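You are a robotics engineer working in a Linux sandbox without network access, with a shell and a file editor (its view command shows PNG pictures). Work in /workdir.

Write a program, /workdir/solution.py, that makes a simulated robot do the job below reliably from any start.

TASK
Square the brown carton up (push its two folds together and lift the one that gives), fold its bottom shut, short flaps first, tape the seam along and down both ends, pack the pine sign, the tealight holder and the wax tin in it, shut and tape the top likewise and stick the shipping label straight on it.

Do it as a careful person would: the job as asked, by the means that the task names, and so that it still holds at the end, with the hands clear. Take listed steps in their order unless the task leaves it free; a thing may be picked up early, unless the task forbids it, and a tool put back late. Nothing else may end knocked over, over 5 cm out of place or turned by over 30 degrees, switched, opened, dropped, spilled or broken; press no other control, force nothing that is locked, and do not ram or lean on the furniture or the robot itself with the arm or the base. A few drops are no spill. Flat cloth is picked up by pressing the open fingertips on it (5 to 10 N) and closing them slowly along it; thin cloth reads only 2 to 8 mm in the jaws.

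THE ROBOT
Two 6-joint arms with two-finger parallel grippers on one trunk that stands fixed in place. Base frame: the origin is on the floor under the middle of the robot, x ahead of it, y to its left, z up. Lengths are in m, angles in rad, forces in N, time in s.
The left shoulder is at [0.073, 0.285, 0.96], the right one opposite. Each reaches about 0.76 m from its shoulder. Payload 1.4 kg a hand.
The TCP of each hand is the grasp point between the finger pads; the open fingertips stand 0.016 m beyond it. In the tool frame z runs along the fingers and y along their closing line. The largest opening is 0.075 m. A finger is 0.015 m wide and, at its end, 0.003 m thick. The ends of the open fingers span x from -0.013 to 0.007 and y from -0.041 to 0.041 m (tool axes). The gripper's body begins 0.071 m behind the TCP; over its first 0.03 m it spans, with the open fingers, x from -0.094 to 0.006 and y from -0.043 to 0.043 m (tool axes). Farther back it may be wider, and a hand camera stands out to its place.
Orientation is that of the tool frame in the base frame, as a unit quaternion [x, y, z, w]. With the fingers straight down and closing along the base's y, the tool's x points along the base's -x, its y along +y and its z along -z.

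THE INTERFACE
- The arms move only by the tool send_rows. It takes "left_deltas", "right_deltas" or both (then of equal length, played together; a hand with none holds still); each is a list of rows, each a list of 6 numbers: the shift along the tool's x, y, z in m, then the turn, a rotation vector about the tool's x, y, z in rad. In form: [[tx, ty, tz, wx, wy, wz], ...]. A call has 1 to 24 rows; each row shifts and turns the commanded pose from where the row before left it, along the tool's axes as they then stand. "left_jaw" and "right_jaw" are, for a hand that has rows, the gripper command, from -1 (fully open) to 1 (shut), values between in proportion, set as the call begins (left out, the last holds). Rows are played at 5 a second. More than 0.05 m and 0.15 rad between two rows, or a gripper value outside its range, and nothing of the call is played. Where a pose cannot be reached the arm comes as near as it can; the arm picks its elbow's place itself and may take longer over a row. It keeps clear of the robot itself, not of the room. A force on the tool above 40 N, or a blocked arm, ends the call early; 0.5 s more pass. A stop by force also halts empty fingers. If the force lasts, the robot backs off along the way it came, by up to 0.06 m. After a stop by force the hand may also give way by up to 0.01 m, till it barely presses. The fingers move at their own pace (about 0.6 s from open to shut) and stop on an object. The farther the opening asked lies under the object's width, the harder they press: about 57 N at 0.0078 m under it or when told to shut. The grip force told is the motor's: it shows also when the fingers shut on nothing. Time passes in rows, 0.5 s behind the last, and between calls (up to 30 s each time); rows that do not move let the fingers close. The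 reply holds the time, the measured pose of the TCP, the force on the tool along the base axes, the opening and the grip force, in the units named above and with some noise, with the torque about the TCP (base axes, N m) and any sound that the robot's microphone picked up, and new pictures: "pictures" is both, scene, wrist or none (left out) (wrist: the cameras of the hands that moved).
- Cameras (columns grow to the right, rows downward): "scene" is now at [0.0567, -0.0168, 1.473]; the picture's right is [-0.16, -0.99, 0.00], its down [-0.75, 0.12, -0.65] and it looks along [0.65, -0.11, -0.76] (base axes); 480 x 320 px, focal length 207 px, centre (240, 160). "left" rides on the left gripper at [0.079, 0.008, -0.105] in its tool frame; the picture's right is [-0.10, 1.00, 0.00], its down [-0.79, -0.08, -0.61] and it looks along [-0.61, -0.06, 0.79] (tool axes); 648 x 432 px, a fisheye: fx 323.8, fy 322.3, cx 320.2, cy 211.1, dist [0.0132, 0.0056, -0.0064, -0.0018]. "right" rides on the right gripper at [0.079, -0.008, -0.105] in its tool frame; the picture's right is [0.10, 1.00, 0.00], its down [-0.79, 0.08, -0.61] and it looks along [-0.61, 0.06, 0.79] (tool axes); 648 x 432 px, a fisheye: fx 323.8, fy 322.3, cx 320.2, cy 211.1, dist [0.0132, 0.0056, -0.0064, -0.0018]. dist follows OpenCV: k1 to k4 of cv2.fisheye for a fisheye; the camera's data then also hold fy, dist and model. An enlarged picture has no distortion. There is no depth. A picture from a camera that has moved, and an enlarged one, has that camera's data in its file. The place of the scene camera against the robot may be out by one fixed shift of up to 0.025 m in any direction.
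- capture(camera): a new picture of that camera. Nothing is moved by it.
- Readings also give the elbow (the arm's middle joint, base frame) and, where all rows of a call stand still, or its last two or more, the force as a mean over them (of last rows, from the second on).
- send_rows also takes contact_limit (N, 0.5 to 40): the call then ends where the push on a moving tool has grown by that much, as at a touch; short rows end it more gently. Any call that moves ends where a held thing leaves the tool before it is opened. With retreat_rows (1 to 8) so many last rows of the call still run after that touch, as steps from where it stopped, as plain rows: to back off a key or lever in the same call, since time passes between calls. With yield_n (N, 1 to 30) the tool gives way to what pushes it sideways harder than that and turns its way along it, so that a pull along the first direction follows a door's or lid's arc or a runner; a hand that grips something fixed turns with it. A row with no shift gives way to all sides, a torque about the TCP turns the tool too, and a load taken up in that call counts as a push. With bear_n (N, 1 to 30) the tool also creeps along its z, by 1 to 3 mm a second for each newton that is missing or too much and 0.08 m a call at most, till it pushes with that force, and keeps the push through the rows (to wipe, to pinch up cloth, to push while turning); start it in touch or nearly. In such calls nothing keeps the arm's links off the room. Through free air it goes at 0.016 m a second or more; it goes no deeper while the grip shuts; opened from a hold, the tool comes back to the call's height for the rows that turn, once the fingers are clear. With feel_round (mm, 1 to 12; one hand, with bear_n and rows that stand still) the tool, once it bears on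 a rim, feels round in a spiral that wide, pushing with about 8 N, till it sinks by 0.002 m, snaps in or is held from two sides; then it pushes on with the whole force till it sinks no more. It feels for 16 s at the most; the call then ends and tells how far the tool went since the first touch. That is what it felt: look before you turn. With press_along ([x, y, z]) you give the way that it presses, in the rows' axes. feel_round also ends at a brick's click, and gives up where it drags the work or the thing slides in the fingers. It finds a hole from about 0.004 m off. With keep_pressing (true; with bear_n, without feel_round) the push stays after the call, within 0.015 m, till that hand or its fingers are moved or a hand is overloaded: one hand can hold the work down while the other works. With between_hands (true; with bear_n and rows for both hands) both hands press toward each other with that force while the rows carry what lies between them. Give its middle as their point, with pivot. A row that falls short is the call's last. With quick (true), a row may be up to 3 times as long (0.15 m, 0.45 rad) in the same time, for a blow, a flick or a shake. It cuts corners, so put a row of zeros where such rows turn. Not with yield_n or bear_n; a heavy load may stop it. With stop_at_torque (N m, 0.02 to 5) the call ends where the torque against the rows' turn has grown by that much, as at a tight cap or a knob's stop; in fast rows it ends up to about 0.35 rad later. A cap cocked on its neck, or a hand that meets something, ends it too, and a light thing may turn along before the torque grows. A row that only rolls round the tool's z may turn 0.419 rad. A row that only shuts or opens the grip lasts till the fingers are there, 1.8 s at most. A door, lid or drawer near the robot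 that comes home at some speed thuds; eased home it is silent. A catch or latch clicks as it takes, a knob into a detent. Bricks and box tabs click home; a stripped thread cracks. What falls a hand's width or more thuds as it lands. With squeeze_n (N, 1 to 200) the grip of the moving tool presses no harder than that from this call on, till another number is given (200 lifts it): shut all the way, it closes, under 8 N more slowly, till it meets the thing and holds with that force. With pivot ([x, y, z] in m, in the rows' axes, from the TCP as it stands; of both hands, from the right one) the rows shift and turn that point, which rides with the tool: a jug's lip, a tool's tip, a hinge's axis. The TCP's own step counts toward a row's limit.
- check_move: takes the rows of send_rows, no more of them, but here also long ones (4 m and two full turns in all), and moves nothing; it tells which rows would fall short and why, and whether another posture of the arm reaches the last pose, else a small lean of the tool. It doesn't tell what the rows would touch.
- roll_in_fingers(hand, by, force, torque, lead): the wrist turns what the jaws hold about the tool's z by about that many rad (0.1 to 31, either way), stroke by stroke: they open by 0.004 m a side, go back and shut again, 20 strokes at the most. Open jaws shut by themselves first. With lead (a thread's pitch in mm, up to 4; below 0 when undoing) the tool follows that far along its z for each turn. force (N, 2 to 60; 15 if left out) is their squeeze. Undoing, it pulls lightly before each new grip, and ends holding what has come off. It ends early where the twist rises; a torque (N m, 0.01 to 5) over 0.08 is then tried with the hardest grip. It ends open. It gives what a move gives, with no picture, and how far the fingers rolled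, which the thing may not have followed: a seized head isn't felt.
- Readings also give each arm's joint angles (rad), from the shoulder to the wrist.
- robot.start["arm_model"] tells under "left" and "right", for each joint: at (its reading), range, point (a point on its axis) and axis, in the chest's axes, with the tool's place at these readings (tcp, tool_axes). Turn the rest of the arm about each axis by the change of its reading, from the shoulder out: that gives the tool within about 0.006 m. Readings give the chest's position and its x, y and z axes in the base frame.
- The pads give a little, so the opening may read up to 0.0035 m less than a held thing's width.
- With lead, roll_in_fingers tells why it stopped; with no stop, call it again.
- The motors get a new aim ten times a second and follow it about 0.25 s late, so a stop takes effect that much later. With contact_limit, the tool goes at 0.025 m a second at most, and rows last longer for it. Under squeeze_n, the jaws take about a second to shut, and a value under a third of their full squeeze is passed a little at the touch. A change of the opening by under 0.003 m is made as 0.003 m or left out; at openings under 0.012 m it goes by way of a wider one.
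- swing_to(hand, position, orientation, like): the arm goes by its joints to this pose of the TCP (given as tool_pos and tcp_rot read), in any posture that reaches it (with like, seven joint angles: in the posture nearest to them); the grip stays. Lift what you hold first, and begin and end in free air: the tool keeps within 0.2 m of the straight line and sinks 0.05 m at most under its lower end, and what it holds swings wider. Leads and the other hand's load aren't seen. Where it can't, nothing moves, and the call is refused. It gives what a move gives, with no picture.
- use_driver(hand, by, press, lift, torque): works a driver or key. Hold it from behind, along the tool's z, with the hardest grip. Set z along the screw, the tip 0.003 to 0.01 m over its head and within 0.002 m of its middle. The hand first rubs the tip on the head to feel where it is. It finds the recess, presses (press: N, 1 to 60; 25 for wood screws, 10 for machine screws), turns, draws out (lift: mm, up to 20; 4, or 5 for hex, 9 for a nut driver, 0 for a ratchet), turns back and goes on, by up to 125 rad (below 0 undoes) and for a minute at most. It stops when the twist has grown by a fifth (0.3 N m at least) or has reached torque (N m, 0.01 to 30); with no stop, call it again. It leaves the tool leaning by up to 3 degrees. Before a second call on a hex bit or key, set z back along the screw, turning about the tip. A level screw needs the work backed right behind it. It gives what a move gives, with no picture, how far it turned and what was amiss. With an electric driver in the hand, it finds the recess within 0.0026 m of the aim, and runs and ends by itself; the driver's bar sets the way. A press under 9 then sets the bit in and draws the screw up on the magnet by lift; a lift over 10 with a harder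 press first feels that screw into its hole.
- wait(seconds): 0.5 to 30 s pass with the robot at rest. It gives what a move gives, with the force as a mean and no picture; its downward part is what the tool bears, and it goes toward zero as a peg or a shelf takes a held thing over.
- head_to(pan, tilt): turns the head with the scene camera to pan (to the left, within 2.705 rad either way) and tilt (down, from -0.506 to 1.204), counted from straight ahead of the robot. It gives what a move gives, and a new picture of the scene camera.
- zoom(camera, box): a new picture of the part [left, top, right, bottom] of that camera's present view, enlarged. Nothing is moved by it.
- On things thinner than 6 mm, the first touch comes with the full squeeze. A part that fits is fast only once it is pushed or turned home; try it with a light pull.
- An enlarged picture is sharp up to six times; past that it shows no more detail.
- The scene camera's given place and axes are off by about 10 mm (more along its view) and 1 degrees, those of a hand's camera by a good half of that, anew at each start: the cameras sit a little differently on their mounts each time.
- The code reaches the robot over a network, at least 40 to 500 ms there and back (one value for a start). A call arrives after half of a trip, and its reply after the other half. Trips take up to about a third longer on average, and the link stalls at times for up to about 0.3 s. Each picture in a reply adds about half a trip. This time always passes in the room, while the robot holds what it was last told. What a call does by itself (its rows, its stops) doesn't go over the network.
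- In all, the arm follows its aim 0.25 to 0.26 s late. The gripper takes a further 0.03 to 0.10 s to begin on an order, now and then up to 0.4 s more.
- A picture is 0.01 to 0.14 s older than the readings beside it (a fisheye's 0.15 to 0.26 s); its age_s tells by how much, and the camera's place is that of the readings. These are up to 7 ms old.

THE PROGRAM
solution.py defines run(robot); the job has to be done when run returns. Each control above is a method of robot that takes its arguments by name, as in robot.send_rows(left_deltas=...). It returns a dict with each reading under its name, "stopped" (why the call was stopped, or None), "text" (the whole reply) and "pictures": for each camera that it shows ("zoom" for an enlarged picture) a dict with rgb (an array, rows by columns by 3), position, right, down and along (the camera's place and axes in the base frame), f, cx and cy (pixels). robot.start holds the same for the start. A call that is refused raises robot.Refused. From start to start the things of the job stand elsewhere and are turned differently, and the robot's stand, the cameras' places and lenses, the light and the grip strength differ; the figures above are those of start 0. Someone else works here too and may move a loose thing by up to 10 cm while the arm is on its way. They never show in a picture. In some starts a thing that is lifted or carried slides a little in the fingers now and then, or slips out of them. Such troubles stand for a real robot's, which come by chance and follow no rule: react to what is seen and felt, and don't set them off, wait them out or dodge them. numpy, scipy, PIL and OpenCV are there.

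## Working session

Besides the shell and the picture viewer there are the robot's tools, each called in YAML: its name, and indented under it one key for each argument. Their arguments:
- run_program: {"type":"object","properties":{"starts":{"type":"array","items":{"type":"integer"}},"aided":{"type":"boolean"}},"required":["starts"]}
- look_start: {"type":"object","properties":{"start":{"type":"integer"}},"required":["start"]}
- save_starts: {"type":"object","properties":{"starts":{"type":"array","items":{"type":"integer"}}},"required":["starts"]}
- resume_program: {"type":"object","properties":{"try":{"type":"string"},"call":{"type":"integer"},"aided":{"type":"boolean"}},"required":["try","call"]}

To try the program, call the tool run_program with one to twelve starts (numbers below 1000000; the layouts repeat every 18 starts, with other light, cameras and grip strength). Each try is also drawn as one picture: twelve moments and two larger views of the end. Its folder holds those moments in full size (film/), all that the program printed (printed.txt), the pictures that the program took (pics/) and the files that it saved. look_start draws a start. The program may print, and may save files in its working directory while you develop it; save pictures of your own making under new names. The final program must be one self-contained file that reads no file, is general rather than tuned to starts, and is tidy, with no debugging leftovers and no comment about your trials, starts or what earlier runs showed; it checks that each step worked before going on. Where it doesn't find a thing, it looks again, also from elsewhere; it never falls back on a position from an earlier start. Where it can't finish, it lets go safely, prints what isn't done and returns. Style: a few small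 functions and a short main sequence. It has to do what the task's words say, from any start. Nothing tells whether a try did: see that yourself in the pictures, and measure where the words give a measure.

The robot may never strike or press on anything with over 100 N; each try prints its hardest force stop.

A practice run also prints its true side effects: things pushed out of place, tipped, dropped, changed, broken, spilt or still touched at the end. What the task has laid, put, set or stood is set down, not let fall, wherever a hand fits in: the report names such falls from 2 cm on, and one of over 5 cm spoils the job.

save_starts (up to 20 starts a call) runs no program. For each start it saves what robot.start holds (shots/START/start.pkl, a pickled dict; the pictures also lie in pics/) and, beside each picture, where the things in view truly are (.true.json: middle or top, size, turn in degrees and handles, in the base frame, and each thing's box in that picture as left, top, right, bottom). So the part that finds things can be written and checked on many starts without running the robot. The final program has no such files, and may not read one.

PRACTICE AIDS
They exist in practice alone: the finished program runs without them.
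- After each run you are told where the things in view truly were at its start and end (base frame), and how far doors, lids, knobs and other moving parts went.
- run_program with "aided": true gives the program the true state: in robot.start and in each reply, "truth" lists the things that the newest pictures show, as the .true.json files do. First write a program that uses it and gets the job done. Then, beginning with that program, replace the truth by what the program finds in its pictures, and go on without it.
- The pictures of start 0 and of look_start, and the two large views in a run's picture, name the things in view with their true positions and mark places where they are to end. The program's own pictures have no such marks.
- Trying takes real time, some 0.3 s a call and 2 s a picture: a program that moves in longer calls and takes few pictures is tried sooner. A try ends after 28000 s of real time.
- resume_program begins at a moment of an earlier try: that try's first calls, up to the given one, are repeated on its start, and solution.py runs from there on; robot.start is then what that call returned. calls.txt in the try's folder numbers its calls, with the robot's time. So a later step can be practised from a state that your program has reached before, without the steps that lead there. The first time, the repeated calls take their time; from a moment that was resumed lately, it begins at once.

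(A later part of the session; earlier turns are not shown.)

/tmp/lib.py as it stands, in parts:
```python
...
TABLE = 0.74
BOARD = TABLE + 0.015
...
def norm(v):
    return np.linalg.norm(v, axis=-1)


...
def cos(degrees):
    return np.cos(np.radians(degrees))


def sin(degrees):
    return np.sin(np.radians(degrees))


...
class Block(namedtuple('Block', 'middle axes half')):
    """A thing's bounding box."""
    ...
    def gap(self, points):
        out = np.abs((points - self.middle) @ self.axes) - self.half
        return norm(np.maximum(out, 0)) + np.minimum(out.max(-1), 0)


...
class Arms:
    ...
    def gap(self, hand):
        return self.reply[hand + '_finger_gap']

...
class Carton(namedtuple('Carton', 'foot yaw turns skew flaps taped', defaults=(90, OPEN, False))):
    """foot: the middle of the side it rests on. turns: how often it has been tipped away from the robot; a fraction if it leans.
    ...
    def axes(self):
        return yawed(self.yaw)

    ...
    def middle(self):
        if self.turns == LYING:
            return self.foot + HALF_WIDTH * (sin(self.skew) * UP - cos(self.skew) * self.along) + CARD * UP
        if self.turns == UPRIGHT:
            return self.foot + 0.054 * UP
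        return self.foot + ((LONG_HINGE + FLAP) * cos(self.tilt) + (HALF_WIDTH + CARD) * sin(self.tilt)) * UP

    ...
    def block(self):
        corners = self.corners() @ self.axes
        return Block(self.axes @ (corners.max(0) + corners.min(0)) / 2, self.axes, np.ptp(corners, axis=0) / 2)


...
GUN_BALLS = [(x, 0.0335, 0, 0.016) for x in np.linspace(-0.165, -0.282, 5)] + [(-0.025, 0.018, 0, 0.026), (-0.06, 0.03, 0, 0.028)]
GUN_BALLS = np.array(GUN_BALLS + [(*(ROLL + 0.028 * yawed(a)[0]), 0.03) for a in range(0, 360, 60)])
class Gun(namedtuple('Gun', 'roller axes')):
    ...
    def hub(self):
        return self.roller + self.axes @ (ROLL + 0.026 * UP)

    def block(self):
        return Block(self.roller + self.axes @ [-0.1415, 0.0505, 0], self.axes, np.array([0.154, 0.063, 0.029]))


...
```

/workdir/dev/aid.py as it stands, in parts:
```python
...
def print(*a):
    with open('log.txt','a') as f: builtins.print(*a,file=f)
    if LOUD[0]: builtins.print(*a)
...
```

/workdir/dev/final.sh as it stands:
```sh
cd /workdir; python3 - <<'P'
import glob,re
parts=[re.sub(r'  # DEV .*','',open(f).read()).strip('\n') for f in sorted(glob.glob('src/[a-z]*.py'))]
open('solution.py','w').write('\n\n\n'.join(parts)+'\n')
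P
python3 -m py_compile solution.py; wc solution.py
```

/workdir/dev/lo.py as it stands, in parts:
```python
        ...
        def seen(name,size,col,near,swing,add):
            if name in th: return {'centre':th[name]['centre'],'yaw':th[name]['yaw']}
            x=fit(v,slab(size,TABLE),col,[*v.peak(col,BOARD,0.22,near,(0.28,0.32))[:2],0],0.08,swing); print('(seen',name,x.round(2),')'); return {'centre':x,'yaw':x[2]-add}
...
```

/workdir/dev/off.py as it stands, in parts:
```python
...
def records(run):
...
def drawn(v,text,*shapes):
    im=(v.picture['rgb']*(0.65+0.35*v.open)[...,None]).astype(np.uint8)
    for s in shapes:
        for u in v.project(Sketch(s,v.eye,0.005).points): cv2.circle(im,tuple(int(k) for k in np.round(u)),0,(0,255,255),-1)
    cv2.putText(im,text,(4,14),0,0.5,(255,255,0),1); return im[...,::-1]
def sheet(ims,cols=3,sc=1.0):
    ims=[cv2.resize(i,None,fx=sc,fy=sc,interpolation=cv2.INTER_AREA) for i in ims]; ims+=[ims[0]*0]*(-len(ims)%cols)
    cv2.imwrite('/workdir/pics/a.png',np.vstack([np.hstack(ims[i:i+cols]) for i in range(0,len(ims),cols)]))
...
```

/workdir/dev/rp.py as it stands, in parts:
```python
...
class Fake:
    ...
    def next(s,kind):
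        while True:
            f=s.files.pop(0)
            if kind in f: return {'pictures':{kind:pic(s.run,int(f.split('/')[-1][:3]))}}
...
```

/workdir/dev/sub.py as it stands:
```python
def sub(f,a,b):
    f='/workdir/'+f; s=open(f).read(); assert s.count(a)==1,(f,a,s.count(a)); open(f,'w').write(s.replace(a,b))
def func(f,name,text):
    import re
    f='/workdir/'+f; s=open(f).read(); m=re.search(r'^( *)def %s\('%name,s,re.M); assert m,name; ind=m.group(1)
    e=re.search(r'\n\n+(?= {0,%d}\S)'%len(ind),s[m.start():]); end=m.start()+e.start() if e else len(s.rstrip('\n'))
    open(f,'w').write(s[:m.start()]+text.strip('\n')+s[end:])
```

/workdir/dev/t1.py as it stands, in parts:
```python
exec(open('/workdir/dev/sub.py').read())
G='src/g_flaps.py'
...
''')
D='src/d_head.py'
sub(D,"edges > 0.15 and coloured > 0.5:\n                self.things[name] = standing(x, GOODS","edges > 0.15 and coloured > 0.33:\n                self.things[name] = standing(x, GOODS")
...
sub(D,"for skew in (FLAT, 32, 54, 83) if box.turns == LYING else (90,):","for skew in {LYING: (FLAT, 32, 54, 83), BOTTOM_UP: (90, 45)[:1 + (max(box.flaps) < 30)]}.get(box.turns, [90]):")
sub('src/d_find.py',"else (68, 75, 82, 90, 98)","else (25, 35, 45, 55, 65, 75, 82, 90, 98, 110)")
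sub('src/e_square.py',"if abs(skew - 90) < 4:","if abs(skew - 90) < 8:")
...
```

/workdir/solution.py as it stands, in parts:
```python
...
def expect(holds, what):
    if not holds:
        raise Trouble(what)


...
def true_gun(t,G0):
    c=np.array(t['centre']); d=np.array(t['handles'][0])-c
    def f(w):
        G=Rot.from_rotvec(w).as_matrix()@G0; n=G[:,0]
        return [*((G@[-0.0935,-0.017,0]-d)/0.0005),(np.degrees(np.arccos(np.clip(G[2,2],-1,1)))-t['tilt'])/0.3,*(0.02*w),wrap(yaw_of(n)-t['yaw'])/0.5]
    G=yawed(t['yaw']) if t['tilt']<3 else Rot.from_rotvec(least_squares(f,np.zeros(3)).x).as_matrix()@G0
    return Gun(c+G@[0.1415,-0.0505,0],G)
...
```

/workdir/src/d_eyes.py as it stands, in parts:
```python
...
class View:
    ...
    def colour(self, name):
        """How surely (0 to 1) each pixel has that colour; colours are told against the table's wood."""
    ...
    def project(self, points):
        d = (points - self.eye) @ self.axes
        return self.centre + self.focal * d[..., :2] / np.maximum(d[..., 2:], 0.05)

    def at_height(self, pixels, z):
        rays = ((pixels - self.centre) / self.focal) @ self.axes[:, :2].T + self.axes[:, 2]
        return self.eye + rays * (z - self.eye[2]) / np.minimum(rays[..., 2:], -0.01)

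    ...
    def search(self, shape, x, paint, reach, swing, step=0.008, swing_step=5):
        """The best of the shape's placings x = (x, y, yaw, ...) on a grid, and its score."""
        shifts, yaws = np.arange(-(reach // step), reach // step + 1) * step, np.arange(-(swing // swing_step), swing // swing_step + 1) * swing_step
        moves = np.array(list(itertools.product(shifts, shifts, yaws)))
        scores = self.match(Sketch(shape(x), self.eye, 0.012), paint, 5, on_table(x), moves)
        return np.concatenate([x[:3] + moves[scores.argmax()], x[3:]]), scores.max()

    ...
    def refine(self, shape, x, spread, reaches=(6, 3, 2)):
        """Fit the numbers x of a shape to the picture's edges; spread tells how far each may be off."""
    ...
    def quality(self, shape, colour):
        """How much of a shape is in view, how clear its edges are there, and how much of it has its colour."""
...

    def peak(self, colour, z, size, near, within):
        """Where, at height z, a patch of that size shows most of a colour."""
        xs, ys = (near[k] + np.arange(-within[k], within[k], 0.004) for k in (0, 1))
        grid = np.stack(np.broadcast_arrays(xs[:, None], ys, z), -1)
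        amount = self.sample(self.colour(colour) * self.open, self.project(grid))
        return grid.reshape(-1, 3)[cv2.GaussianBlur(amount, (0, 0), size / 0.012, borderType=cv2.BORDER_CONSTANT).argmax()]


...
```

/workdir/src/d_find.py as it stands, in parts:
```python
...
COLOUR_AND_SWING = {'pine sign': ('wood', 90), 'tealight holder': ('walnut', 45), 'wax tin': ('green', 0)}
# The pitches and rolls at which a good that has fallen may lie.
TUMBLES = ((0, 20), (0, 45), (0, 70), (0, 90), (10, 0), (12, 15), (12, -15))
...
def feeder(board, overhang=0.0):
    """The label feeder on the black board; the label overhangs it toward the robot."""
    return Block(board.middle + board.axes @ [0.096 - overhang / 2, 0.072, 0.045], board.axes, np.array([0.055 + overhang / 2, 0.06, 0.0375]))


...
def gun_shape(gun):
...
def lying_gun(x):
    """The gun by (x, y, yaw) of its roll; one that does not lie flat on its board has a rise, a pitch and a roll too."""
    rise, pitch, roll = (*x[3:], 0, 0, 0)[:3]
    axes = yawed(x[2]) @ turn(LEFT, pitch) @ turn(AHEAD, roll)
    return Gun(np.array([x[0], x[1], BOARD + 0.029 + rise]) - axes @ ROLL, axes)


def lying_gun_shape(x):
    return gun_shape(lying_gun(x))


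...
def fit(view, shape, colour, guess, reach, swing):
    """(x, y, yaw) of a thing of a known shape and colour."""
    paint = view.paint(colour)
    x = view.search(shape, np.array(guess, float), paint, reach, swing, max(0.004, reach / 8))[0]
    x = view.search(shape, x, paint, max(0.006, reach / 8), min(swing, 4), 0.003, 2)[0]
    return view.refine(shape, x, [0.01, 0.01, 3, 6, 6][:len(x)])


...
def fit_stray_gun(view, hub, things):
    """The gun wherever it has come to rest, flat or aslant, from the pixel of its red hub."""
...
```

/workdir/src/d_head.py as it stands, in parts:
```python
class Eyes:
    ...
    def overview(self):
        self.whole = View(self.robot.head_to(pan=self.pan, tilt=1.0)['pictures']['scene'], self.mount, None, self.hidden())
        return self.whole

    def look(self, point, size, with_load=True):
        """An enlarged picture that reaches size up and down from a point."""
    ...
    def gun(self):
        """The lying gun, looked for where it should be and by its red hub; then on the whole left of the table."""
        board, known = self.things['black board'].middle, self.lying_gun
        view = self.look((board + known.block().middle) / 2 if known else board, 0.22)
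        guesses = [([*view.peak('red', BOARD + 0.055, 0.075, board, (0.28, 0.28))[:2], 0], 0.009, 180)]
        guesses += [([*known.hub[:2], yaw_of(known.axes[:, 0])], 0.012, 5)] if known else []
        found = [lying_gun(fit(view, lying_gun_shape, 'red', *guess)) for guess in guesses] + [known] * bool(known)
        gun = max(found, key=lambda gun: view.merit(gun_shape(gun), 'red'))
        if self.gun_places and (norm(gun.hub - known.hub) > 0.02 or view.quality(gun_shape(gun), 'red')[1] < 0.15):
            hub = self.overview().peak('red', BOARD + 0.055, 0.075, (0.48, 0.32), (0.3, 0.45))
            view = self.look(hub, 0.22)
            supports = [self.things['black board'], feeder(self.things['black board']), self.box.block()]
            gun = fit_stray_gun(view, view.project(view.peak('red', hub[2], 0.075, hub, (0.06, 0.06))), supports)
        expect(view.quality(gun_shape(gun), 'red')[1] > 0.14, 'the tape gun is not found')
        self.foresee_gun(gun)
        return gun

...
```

View /workdir/pics/a.png

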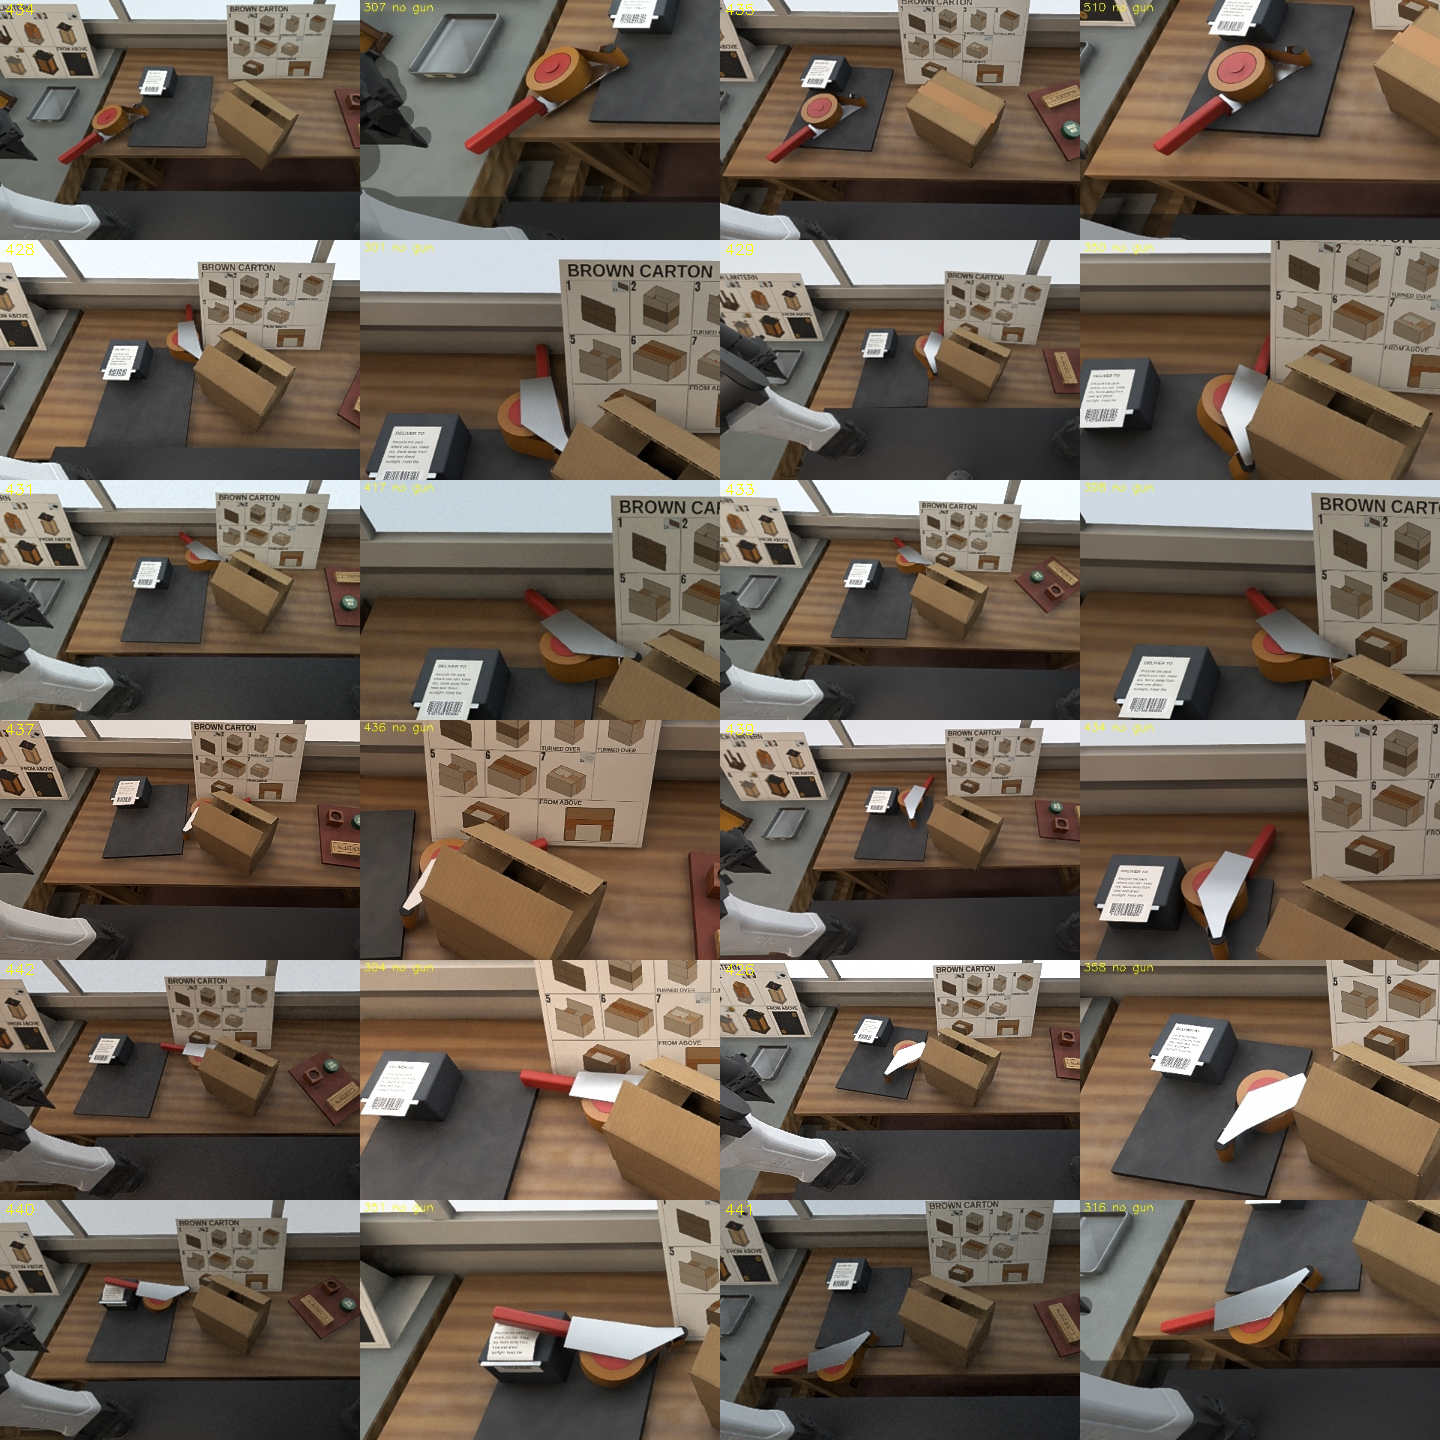

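```bash
cd /workdir && cat > /tmp/e.py <<'E'
exec(open('/workdir/dev/sub.py').read())
sub('src/d_eyes.py','''    def peak(self, colour, z, size, near, within):
        """Where, at height z, a patch of that size shows most of a colour."""
''','''    def peaks(self, count, colour, z, size, near, within):
        """The places, at height z, where a patch of that size shows most of a colour."""
''')
sub('src/d_eyes.py','''        return grid.reshape(-1, 3)[cv2.GaussianBlur(amount, (0, 0), size / 0.012, borderType=cv2.BORDER_CONSTANT).argmax()]
''','''        amount = cv2.GaussianBlur(amount, (0, 0), size / 0.012, borderType=cv2.BORDER_CONSTANT)
        for _ in range(count):
            place = grid.reshape(-1, 3)[amount.argmax()]
            amount[norm(grid - place) < size] = -1
            yield place

    def peak(self, *how):
        return next(self.peaks(1, *how))
''')
sub('src/d_head.py','''        guesses = [([*view.peak('red', BOARD + 0.055, 0.075, board, (0.28, 0.28))[:2], 0], 0.009, 180)]
''','''        guesses = [([*hub[:2], 0], 0.009, 180) for hub in view.peaks(2, *RED_HUB, board, (0.28, 0.28))]
''')
sub('src/d_head.py','''            hub = self.overview().peak('red', BOARD + 0.055, 0.075, (0.48, 0.32), (0.3, 0.45))
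            view = self.look(hub, 0.22)
''','''            red = self.overview().peak(*RED_HUB, (0.48, 0.32), (0.3, 0.45))
            view = self.look(red, 0.22)
''')
sub('src/d_head.py','''fit_stray_gun(view, view.project(view.peak('red', hub[2], 0.075, hub, (0.06, 0.06))), supports)''','''fit_stray_gun(view, list(view.peaks(3, *RED_HUB, red, (0.22, 0.22))), supports)''')
func('src/d_find.py','fit_stray_gun','''def fit_stray_gun(view, hubs, things):
    """The gun wherever it has come to rest, flat or aslant, from the places at which its red hub may be seen."""
    def guess(hub, rise, *tilt):
        return np.array([*view.at_height(view.project(hub), hub[2] + rise)[:2], 0, rise, *tilt])

    def flat(hub, rise):
        x = fit(view, lambda x: lying_gun_shape([*x, rise]), 'red', guess(hub, rise)[:3], 0.012, 180)
        return lying_gun([*x, rise])

    def aslant(*how):
        x = view.search(lying_gun_shape, guess(*how), paint, 0.012, 180, 0.006)[0]
        return lying_gun(view.refine(lying_gun_shape, x, [0.02, 0.02, 5, 0.02, 8, 8], (8, 6, 4, 3, 2)))

    def merit(gun):
        body = gun.roller + GUN_BALLS[:, :3] @ gun.axes.T
        afloat = (np.min([body[:, 2] - TABLE, *(thing.gap(body) for thing in things)], 0) - GUN_BALLS[:, 3]).min()
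        return view.merit(gun_shape(gun), 'red') * (1.12 if gun.axes[2, 2] > cos(0.1) else 1) / (1 + (afloat / 0.03) ** 2)

    paint, tilts = view.paint('red'), [(0, 0), *((25 * cos(a), 25 * sin(a)) for a in range(0, 360, 60))]
    tops = [TABLE, *(thing.middle[2] + thing.half[2] for thing in things)]
    found = [flat(hub, top - BOARD) for hub in hubs for top in tops]
    return max(found + [aslant(hub, rise, *tilt) for hub in hubs for rise in (0, 0.035, 0.07, 0.11) for tilt in tilts], key=merit)
''')
sub('src/d_find.py','''# The pitches and rolls at which''','''RED_HUB = ('red', BOARD + 0.055, 0.075)
# The pitches and rolls at which''')
E
python3 /tmp/e.py; grep -n "\.peak(" src/*.py | grep "=[a-z(]" | cut -c1-160; cat > dev/g3.py <<'E'
exec(open('/workdir/dev/off.py').read())
import time
ims=[]
for run in sys.argv[1:]:
    prev=None; last=None
    for d in records(run):
        if d['tag']=='gun' and prev is not None and prev['tag']=='gun' and d['whole'] is not None and d['call']==prev['call']+2:
            v=d['view'](); b=Block(*d['things']['black board']); red=d['w'].peak(*RED_HUB,(0.48,0.32),(0.3,0.45))
            if last is not None and norm(red-last)<0.004: prev=d; continue
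            last=red; t0=time.time()
            g=fit_stray_gun(v,list(v.peaks(3,*RED_HUB,red,(0.22,0.22))),[b,feeder(b),Carton(*d['box']).block()]); t=d['th'].get('red tape gun'); q=v.quality(gun_shape(g),'red')
            err=np.round(1000*(g.block().middle-t['centre'])) if t else None
            print(run,d['call'],Rot.from_matrix(g.axes).as_euler('ZYX',degrees=True).round(),np.round(q,2),'err',err,t and (t['yaw'],t['tilt']),round(time.time()-t0,1))
            if not t or t['tilt']>2: ims.append(drawn(v,'%s %.2f'%(run[-3:],q[1]),gun_shape(g)))
        prev=d
if ims: sheet(ims,3,0.8)
E
(python3 dev/g3.py 252_start426 252_start429 252_start431 252_start433 252_start428 252_start442 > /tmp/o1 2>&1 &  python3 dev/g3.py 252_start434 252_start435 252_start437 252_start440 252_start441 252_start439 > /tmp/o2 2>&1; wait; cat /tmp/o1 /tmp/o2)
```

```text
252_start426 280 [-62.   0.   0.] [1.   0.28 0.84] err [ 3. -2. -0.] (-62.0, 0) 5.6
252_start426 334 [-4.  0.  0.] [0.99 0.07 0.01] err [-40.  28.   3.] (120.0, 172) 5.8
252_start429 326 [121.   6. -30.] [1.   0.07 0.13] err None None 5.5
252_start431 285 [-92.   0.   0.] [1.   0.29 0.82] err [ 1. -0. -0.] (-91.0, 0) 5.4
252_start431 340 [-115.    0.    0.] [1.   0.27 0.8 ] err [-1. -1. -0.] (-115.0, 0) 5.8
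252_start431 393 [91.  0.  0.] [1.   0.12 0.  ] err None None 5.5
252_start433 368 [-107.  -13.  -23.] [1.   0.15 0.04] err None None 5.3
252_start433 398 [-82.  15. -33.] [1.   0.15 0.  ] err None None 5.4
252_start428 277 [15. 27.  2.] [1.   0.11 0.38] err None None 5.5
252_start428 289 [-84.  10. -30.] [1.   0.09 0.04] err None None 5.8
252_start442 280 [ 78. -16.  25.] [1.   0.08 0.11] err None None 5.2
252_start434 283 [-45.  -2. -12.] [1.   0.28 0.86] err [-1. -0.  4.] (-44.0, 13) 6.0
252_start435 283 [-58.   0.   0.] [1.   0.29 0.84] err [ 4. -6. -0.] (-58.0, 0) 5.3
252_start435 370 [-85.   0.   0.] [1.   0.28 0.83] err [ 4. -7. -0.] (-84.0, 0) 5.5
252_start435 486 [-40.   0.   0.] [1.   0.27 0.86] err [ 6. -5. -0.] (-39.0, 0) 5.4
252_start437 326 [-115.    0.    0.] [1.   0.27 0.77] err [ 1. -4. -0.] (-115.0, 0) 5.5
252_start437 412 [74. 12. 20.] [1.   0.09 0.06] err None None 5.1
252_start440 274 [-95.   0.   0.] [1.   0.29 0.81] err [-2.  3. -0.] (-95.0, 0) 5.3
252_start440 327 [58. 27.  7.] [1.   0.08 0.53] err [-32.  92.  85.] (-89.0, 153) 5.2
252_start440 339 [60. 26.  4.] [1.   0.07 0.5 ] err [-34.  90.  85.] (-89.0, 153) 5.4
252_start440 351 [60. 25.  6.] [1.   0.04 0.48] err [-33.  86.  83.] (-89.0, 153) 5.7
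252_start441 292 [ 96.  21. -15.] [0.84 0.1  0.53] err [-50. 141.  11.] (-76.0, 173) 5.3
252_start439 410 [172. -21.   6.] [1.   0.06 0.57] err None None 5.0
```

```bash
cd /workdir && cat > /tmp/e.py <<'E'
exec(open('/workdir/dev/sub.py').read())
sub('src/d_head.py','''        expect(view.quality(gun_shape(gun), 'red')[1] > 0.14, 'the tape gun is not found')
''','''        _, edges, coloured = view.quality(gun_shape(gun), 'red')
        expect(edges > 0.14 and coloured > 0.2, 'the tape gun is not found')
''')
E
python3 /tmp/e.py; cat > dev/g4.py <<'E'
exec(open('/workdir/dev/off.py').read())
qs=[]
for run in sorted(glob.glob('/workdir/runs/250_*')+glob.glob('/workdir/runs/249_*')):
    n=0
    for d in records(run.split('/')[-1]):
        t=d['th'].get('red tape gun')
        if d['tag']=='gun' and t and d['call']>60:
            n+=1
            if n%3: continue
            v=d['view'](); g=true_gun(t,np.eye(3)); x=fit(v,lying_gun_shape,'red',[*g.hub[:2],t['yaw']],0.012,5); qs.append((*np.round(v.quality(lying_gun_shape(x),'red')[1:],2),run[-3:],d['call']))
            if n>8: break
print(len(qs),[tuple(map(str,q)) for q in sorted(qs)[:4]],[tuple(map(str,q)) for q in sorted(qs,key=lambda q:q[1])[:4]])
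E
timeout 100 python3 dev/g4.py; sh dev/final.sh; grep -n -i "DEV\|truth\|pickle\|imwrite" solution.py; python3 -m pyflakes solution.py 2>/dev/null | head; python3 -c "
import ast;ast.parse(open('solution.py').read());print('ok')"; cp solution.py final_253.py; cp -r src src_bak253
```

```text
71 [('0.23', '0.95', '419', '106'), ('0.24', '0.98', '411', '105'), ('0.25', '0.82', '409', '612'), ('0.25', '0.85', '399', '254')] [('0.27', '0.81', '405', '517'), ('0.26', '0.81', '409', '758'), ('0.3', '0.82', '396', '463'), ('0.32', '0.82', '402', '513')]
  2495  15798 127066 solution.py
ok
```

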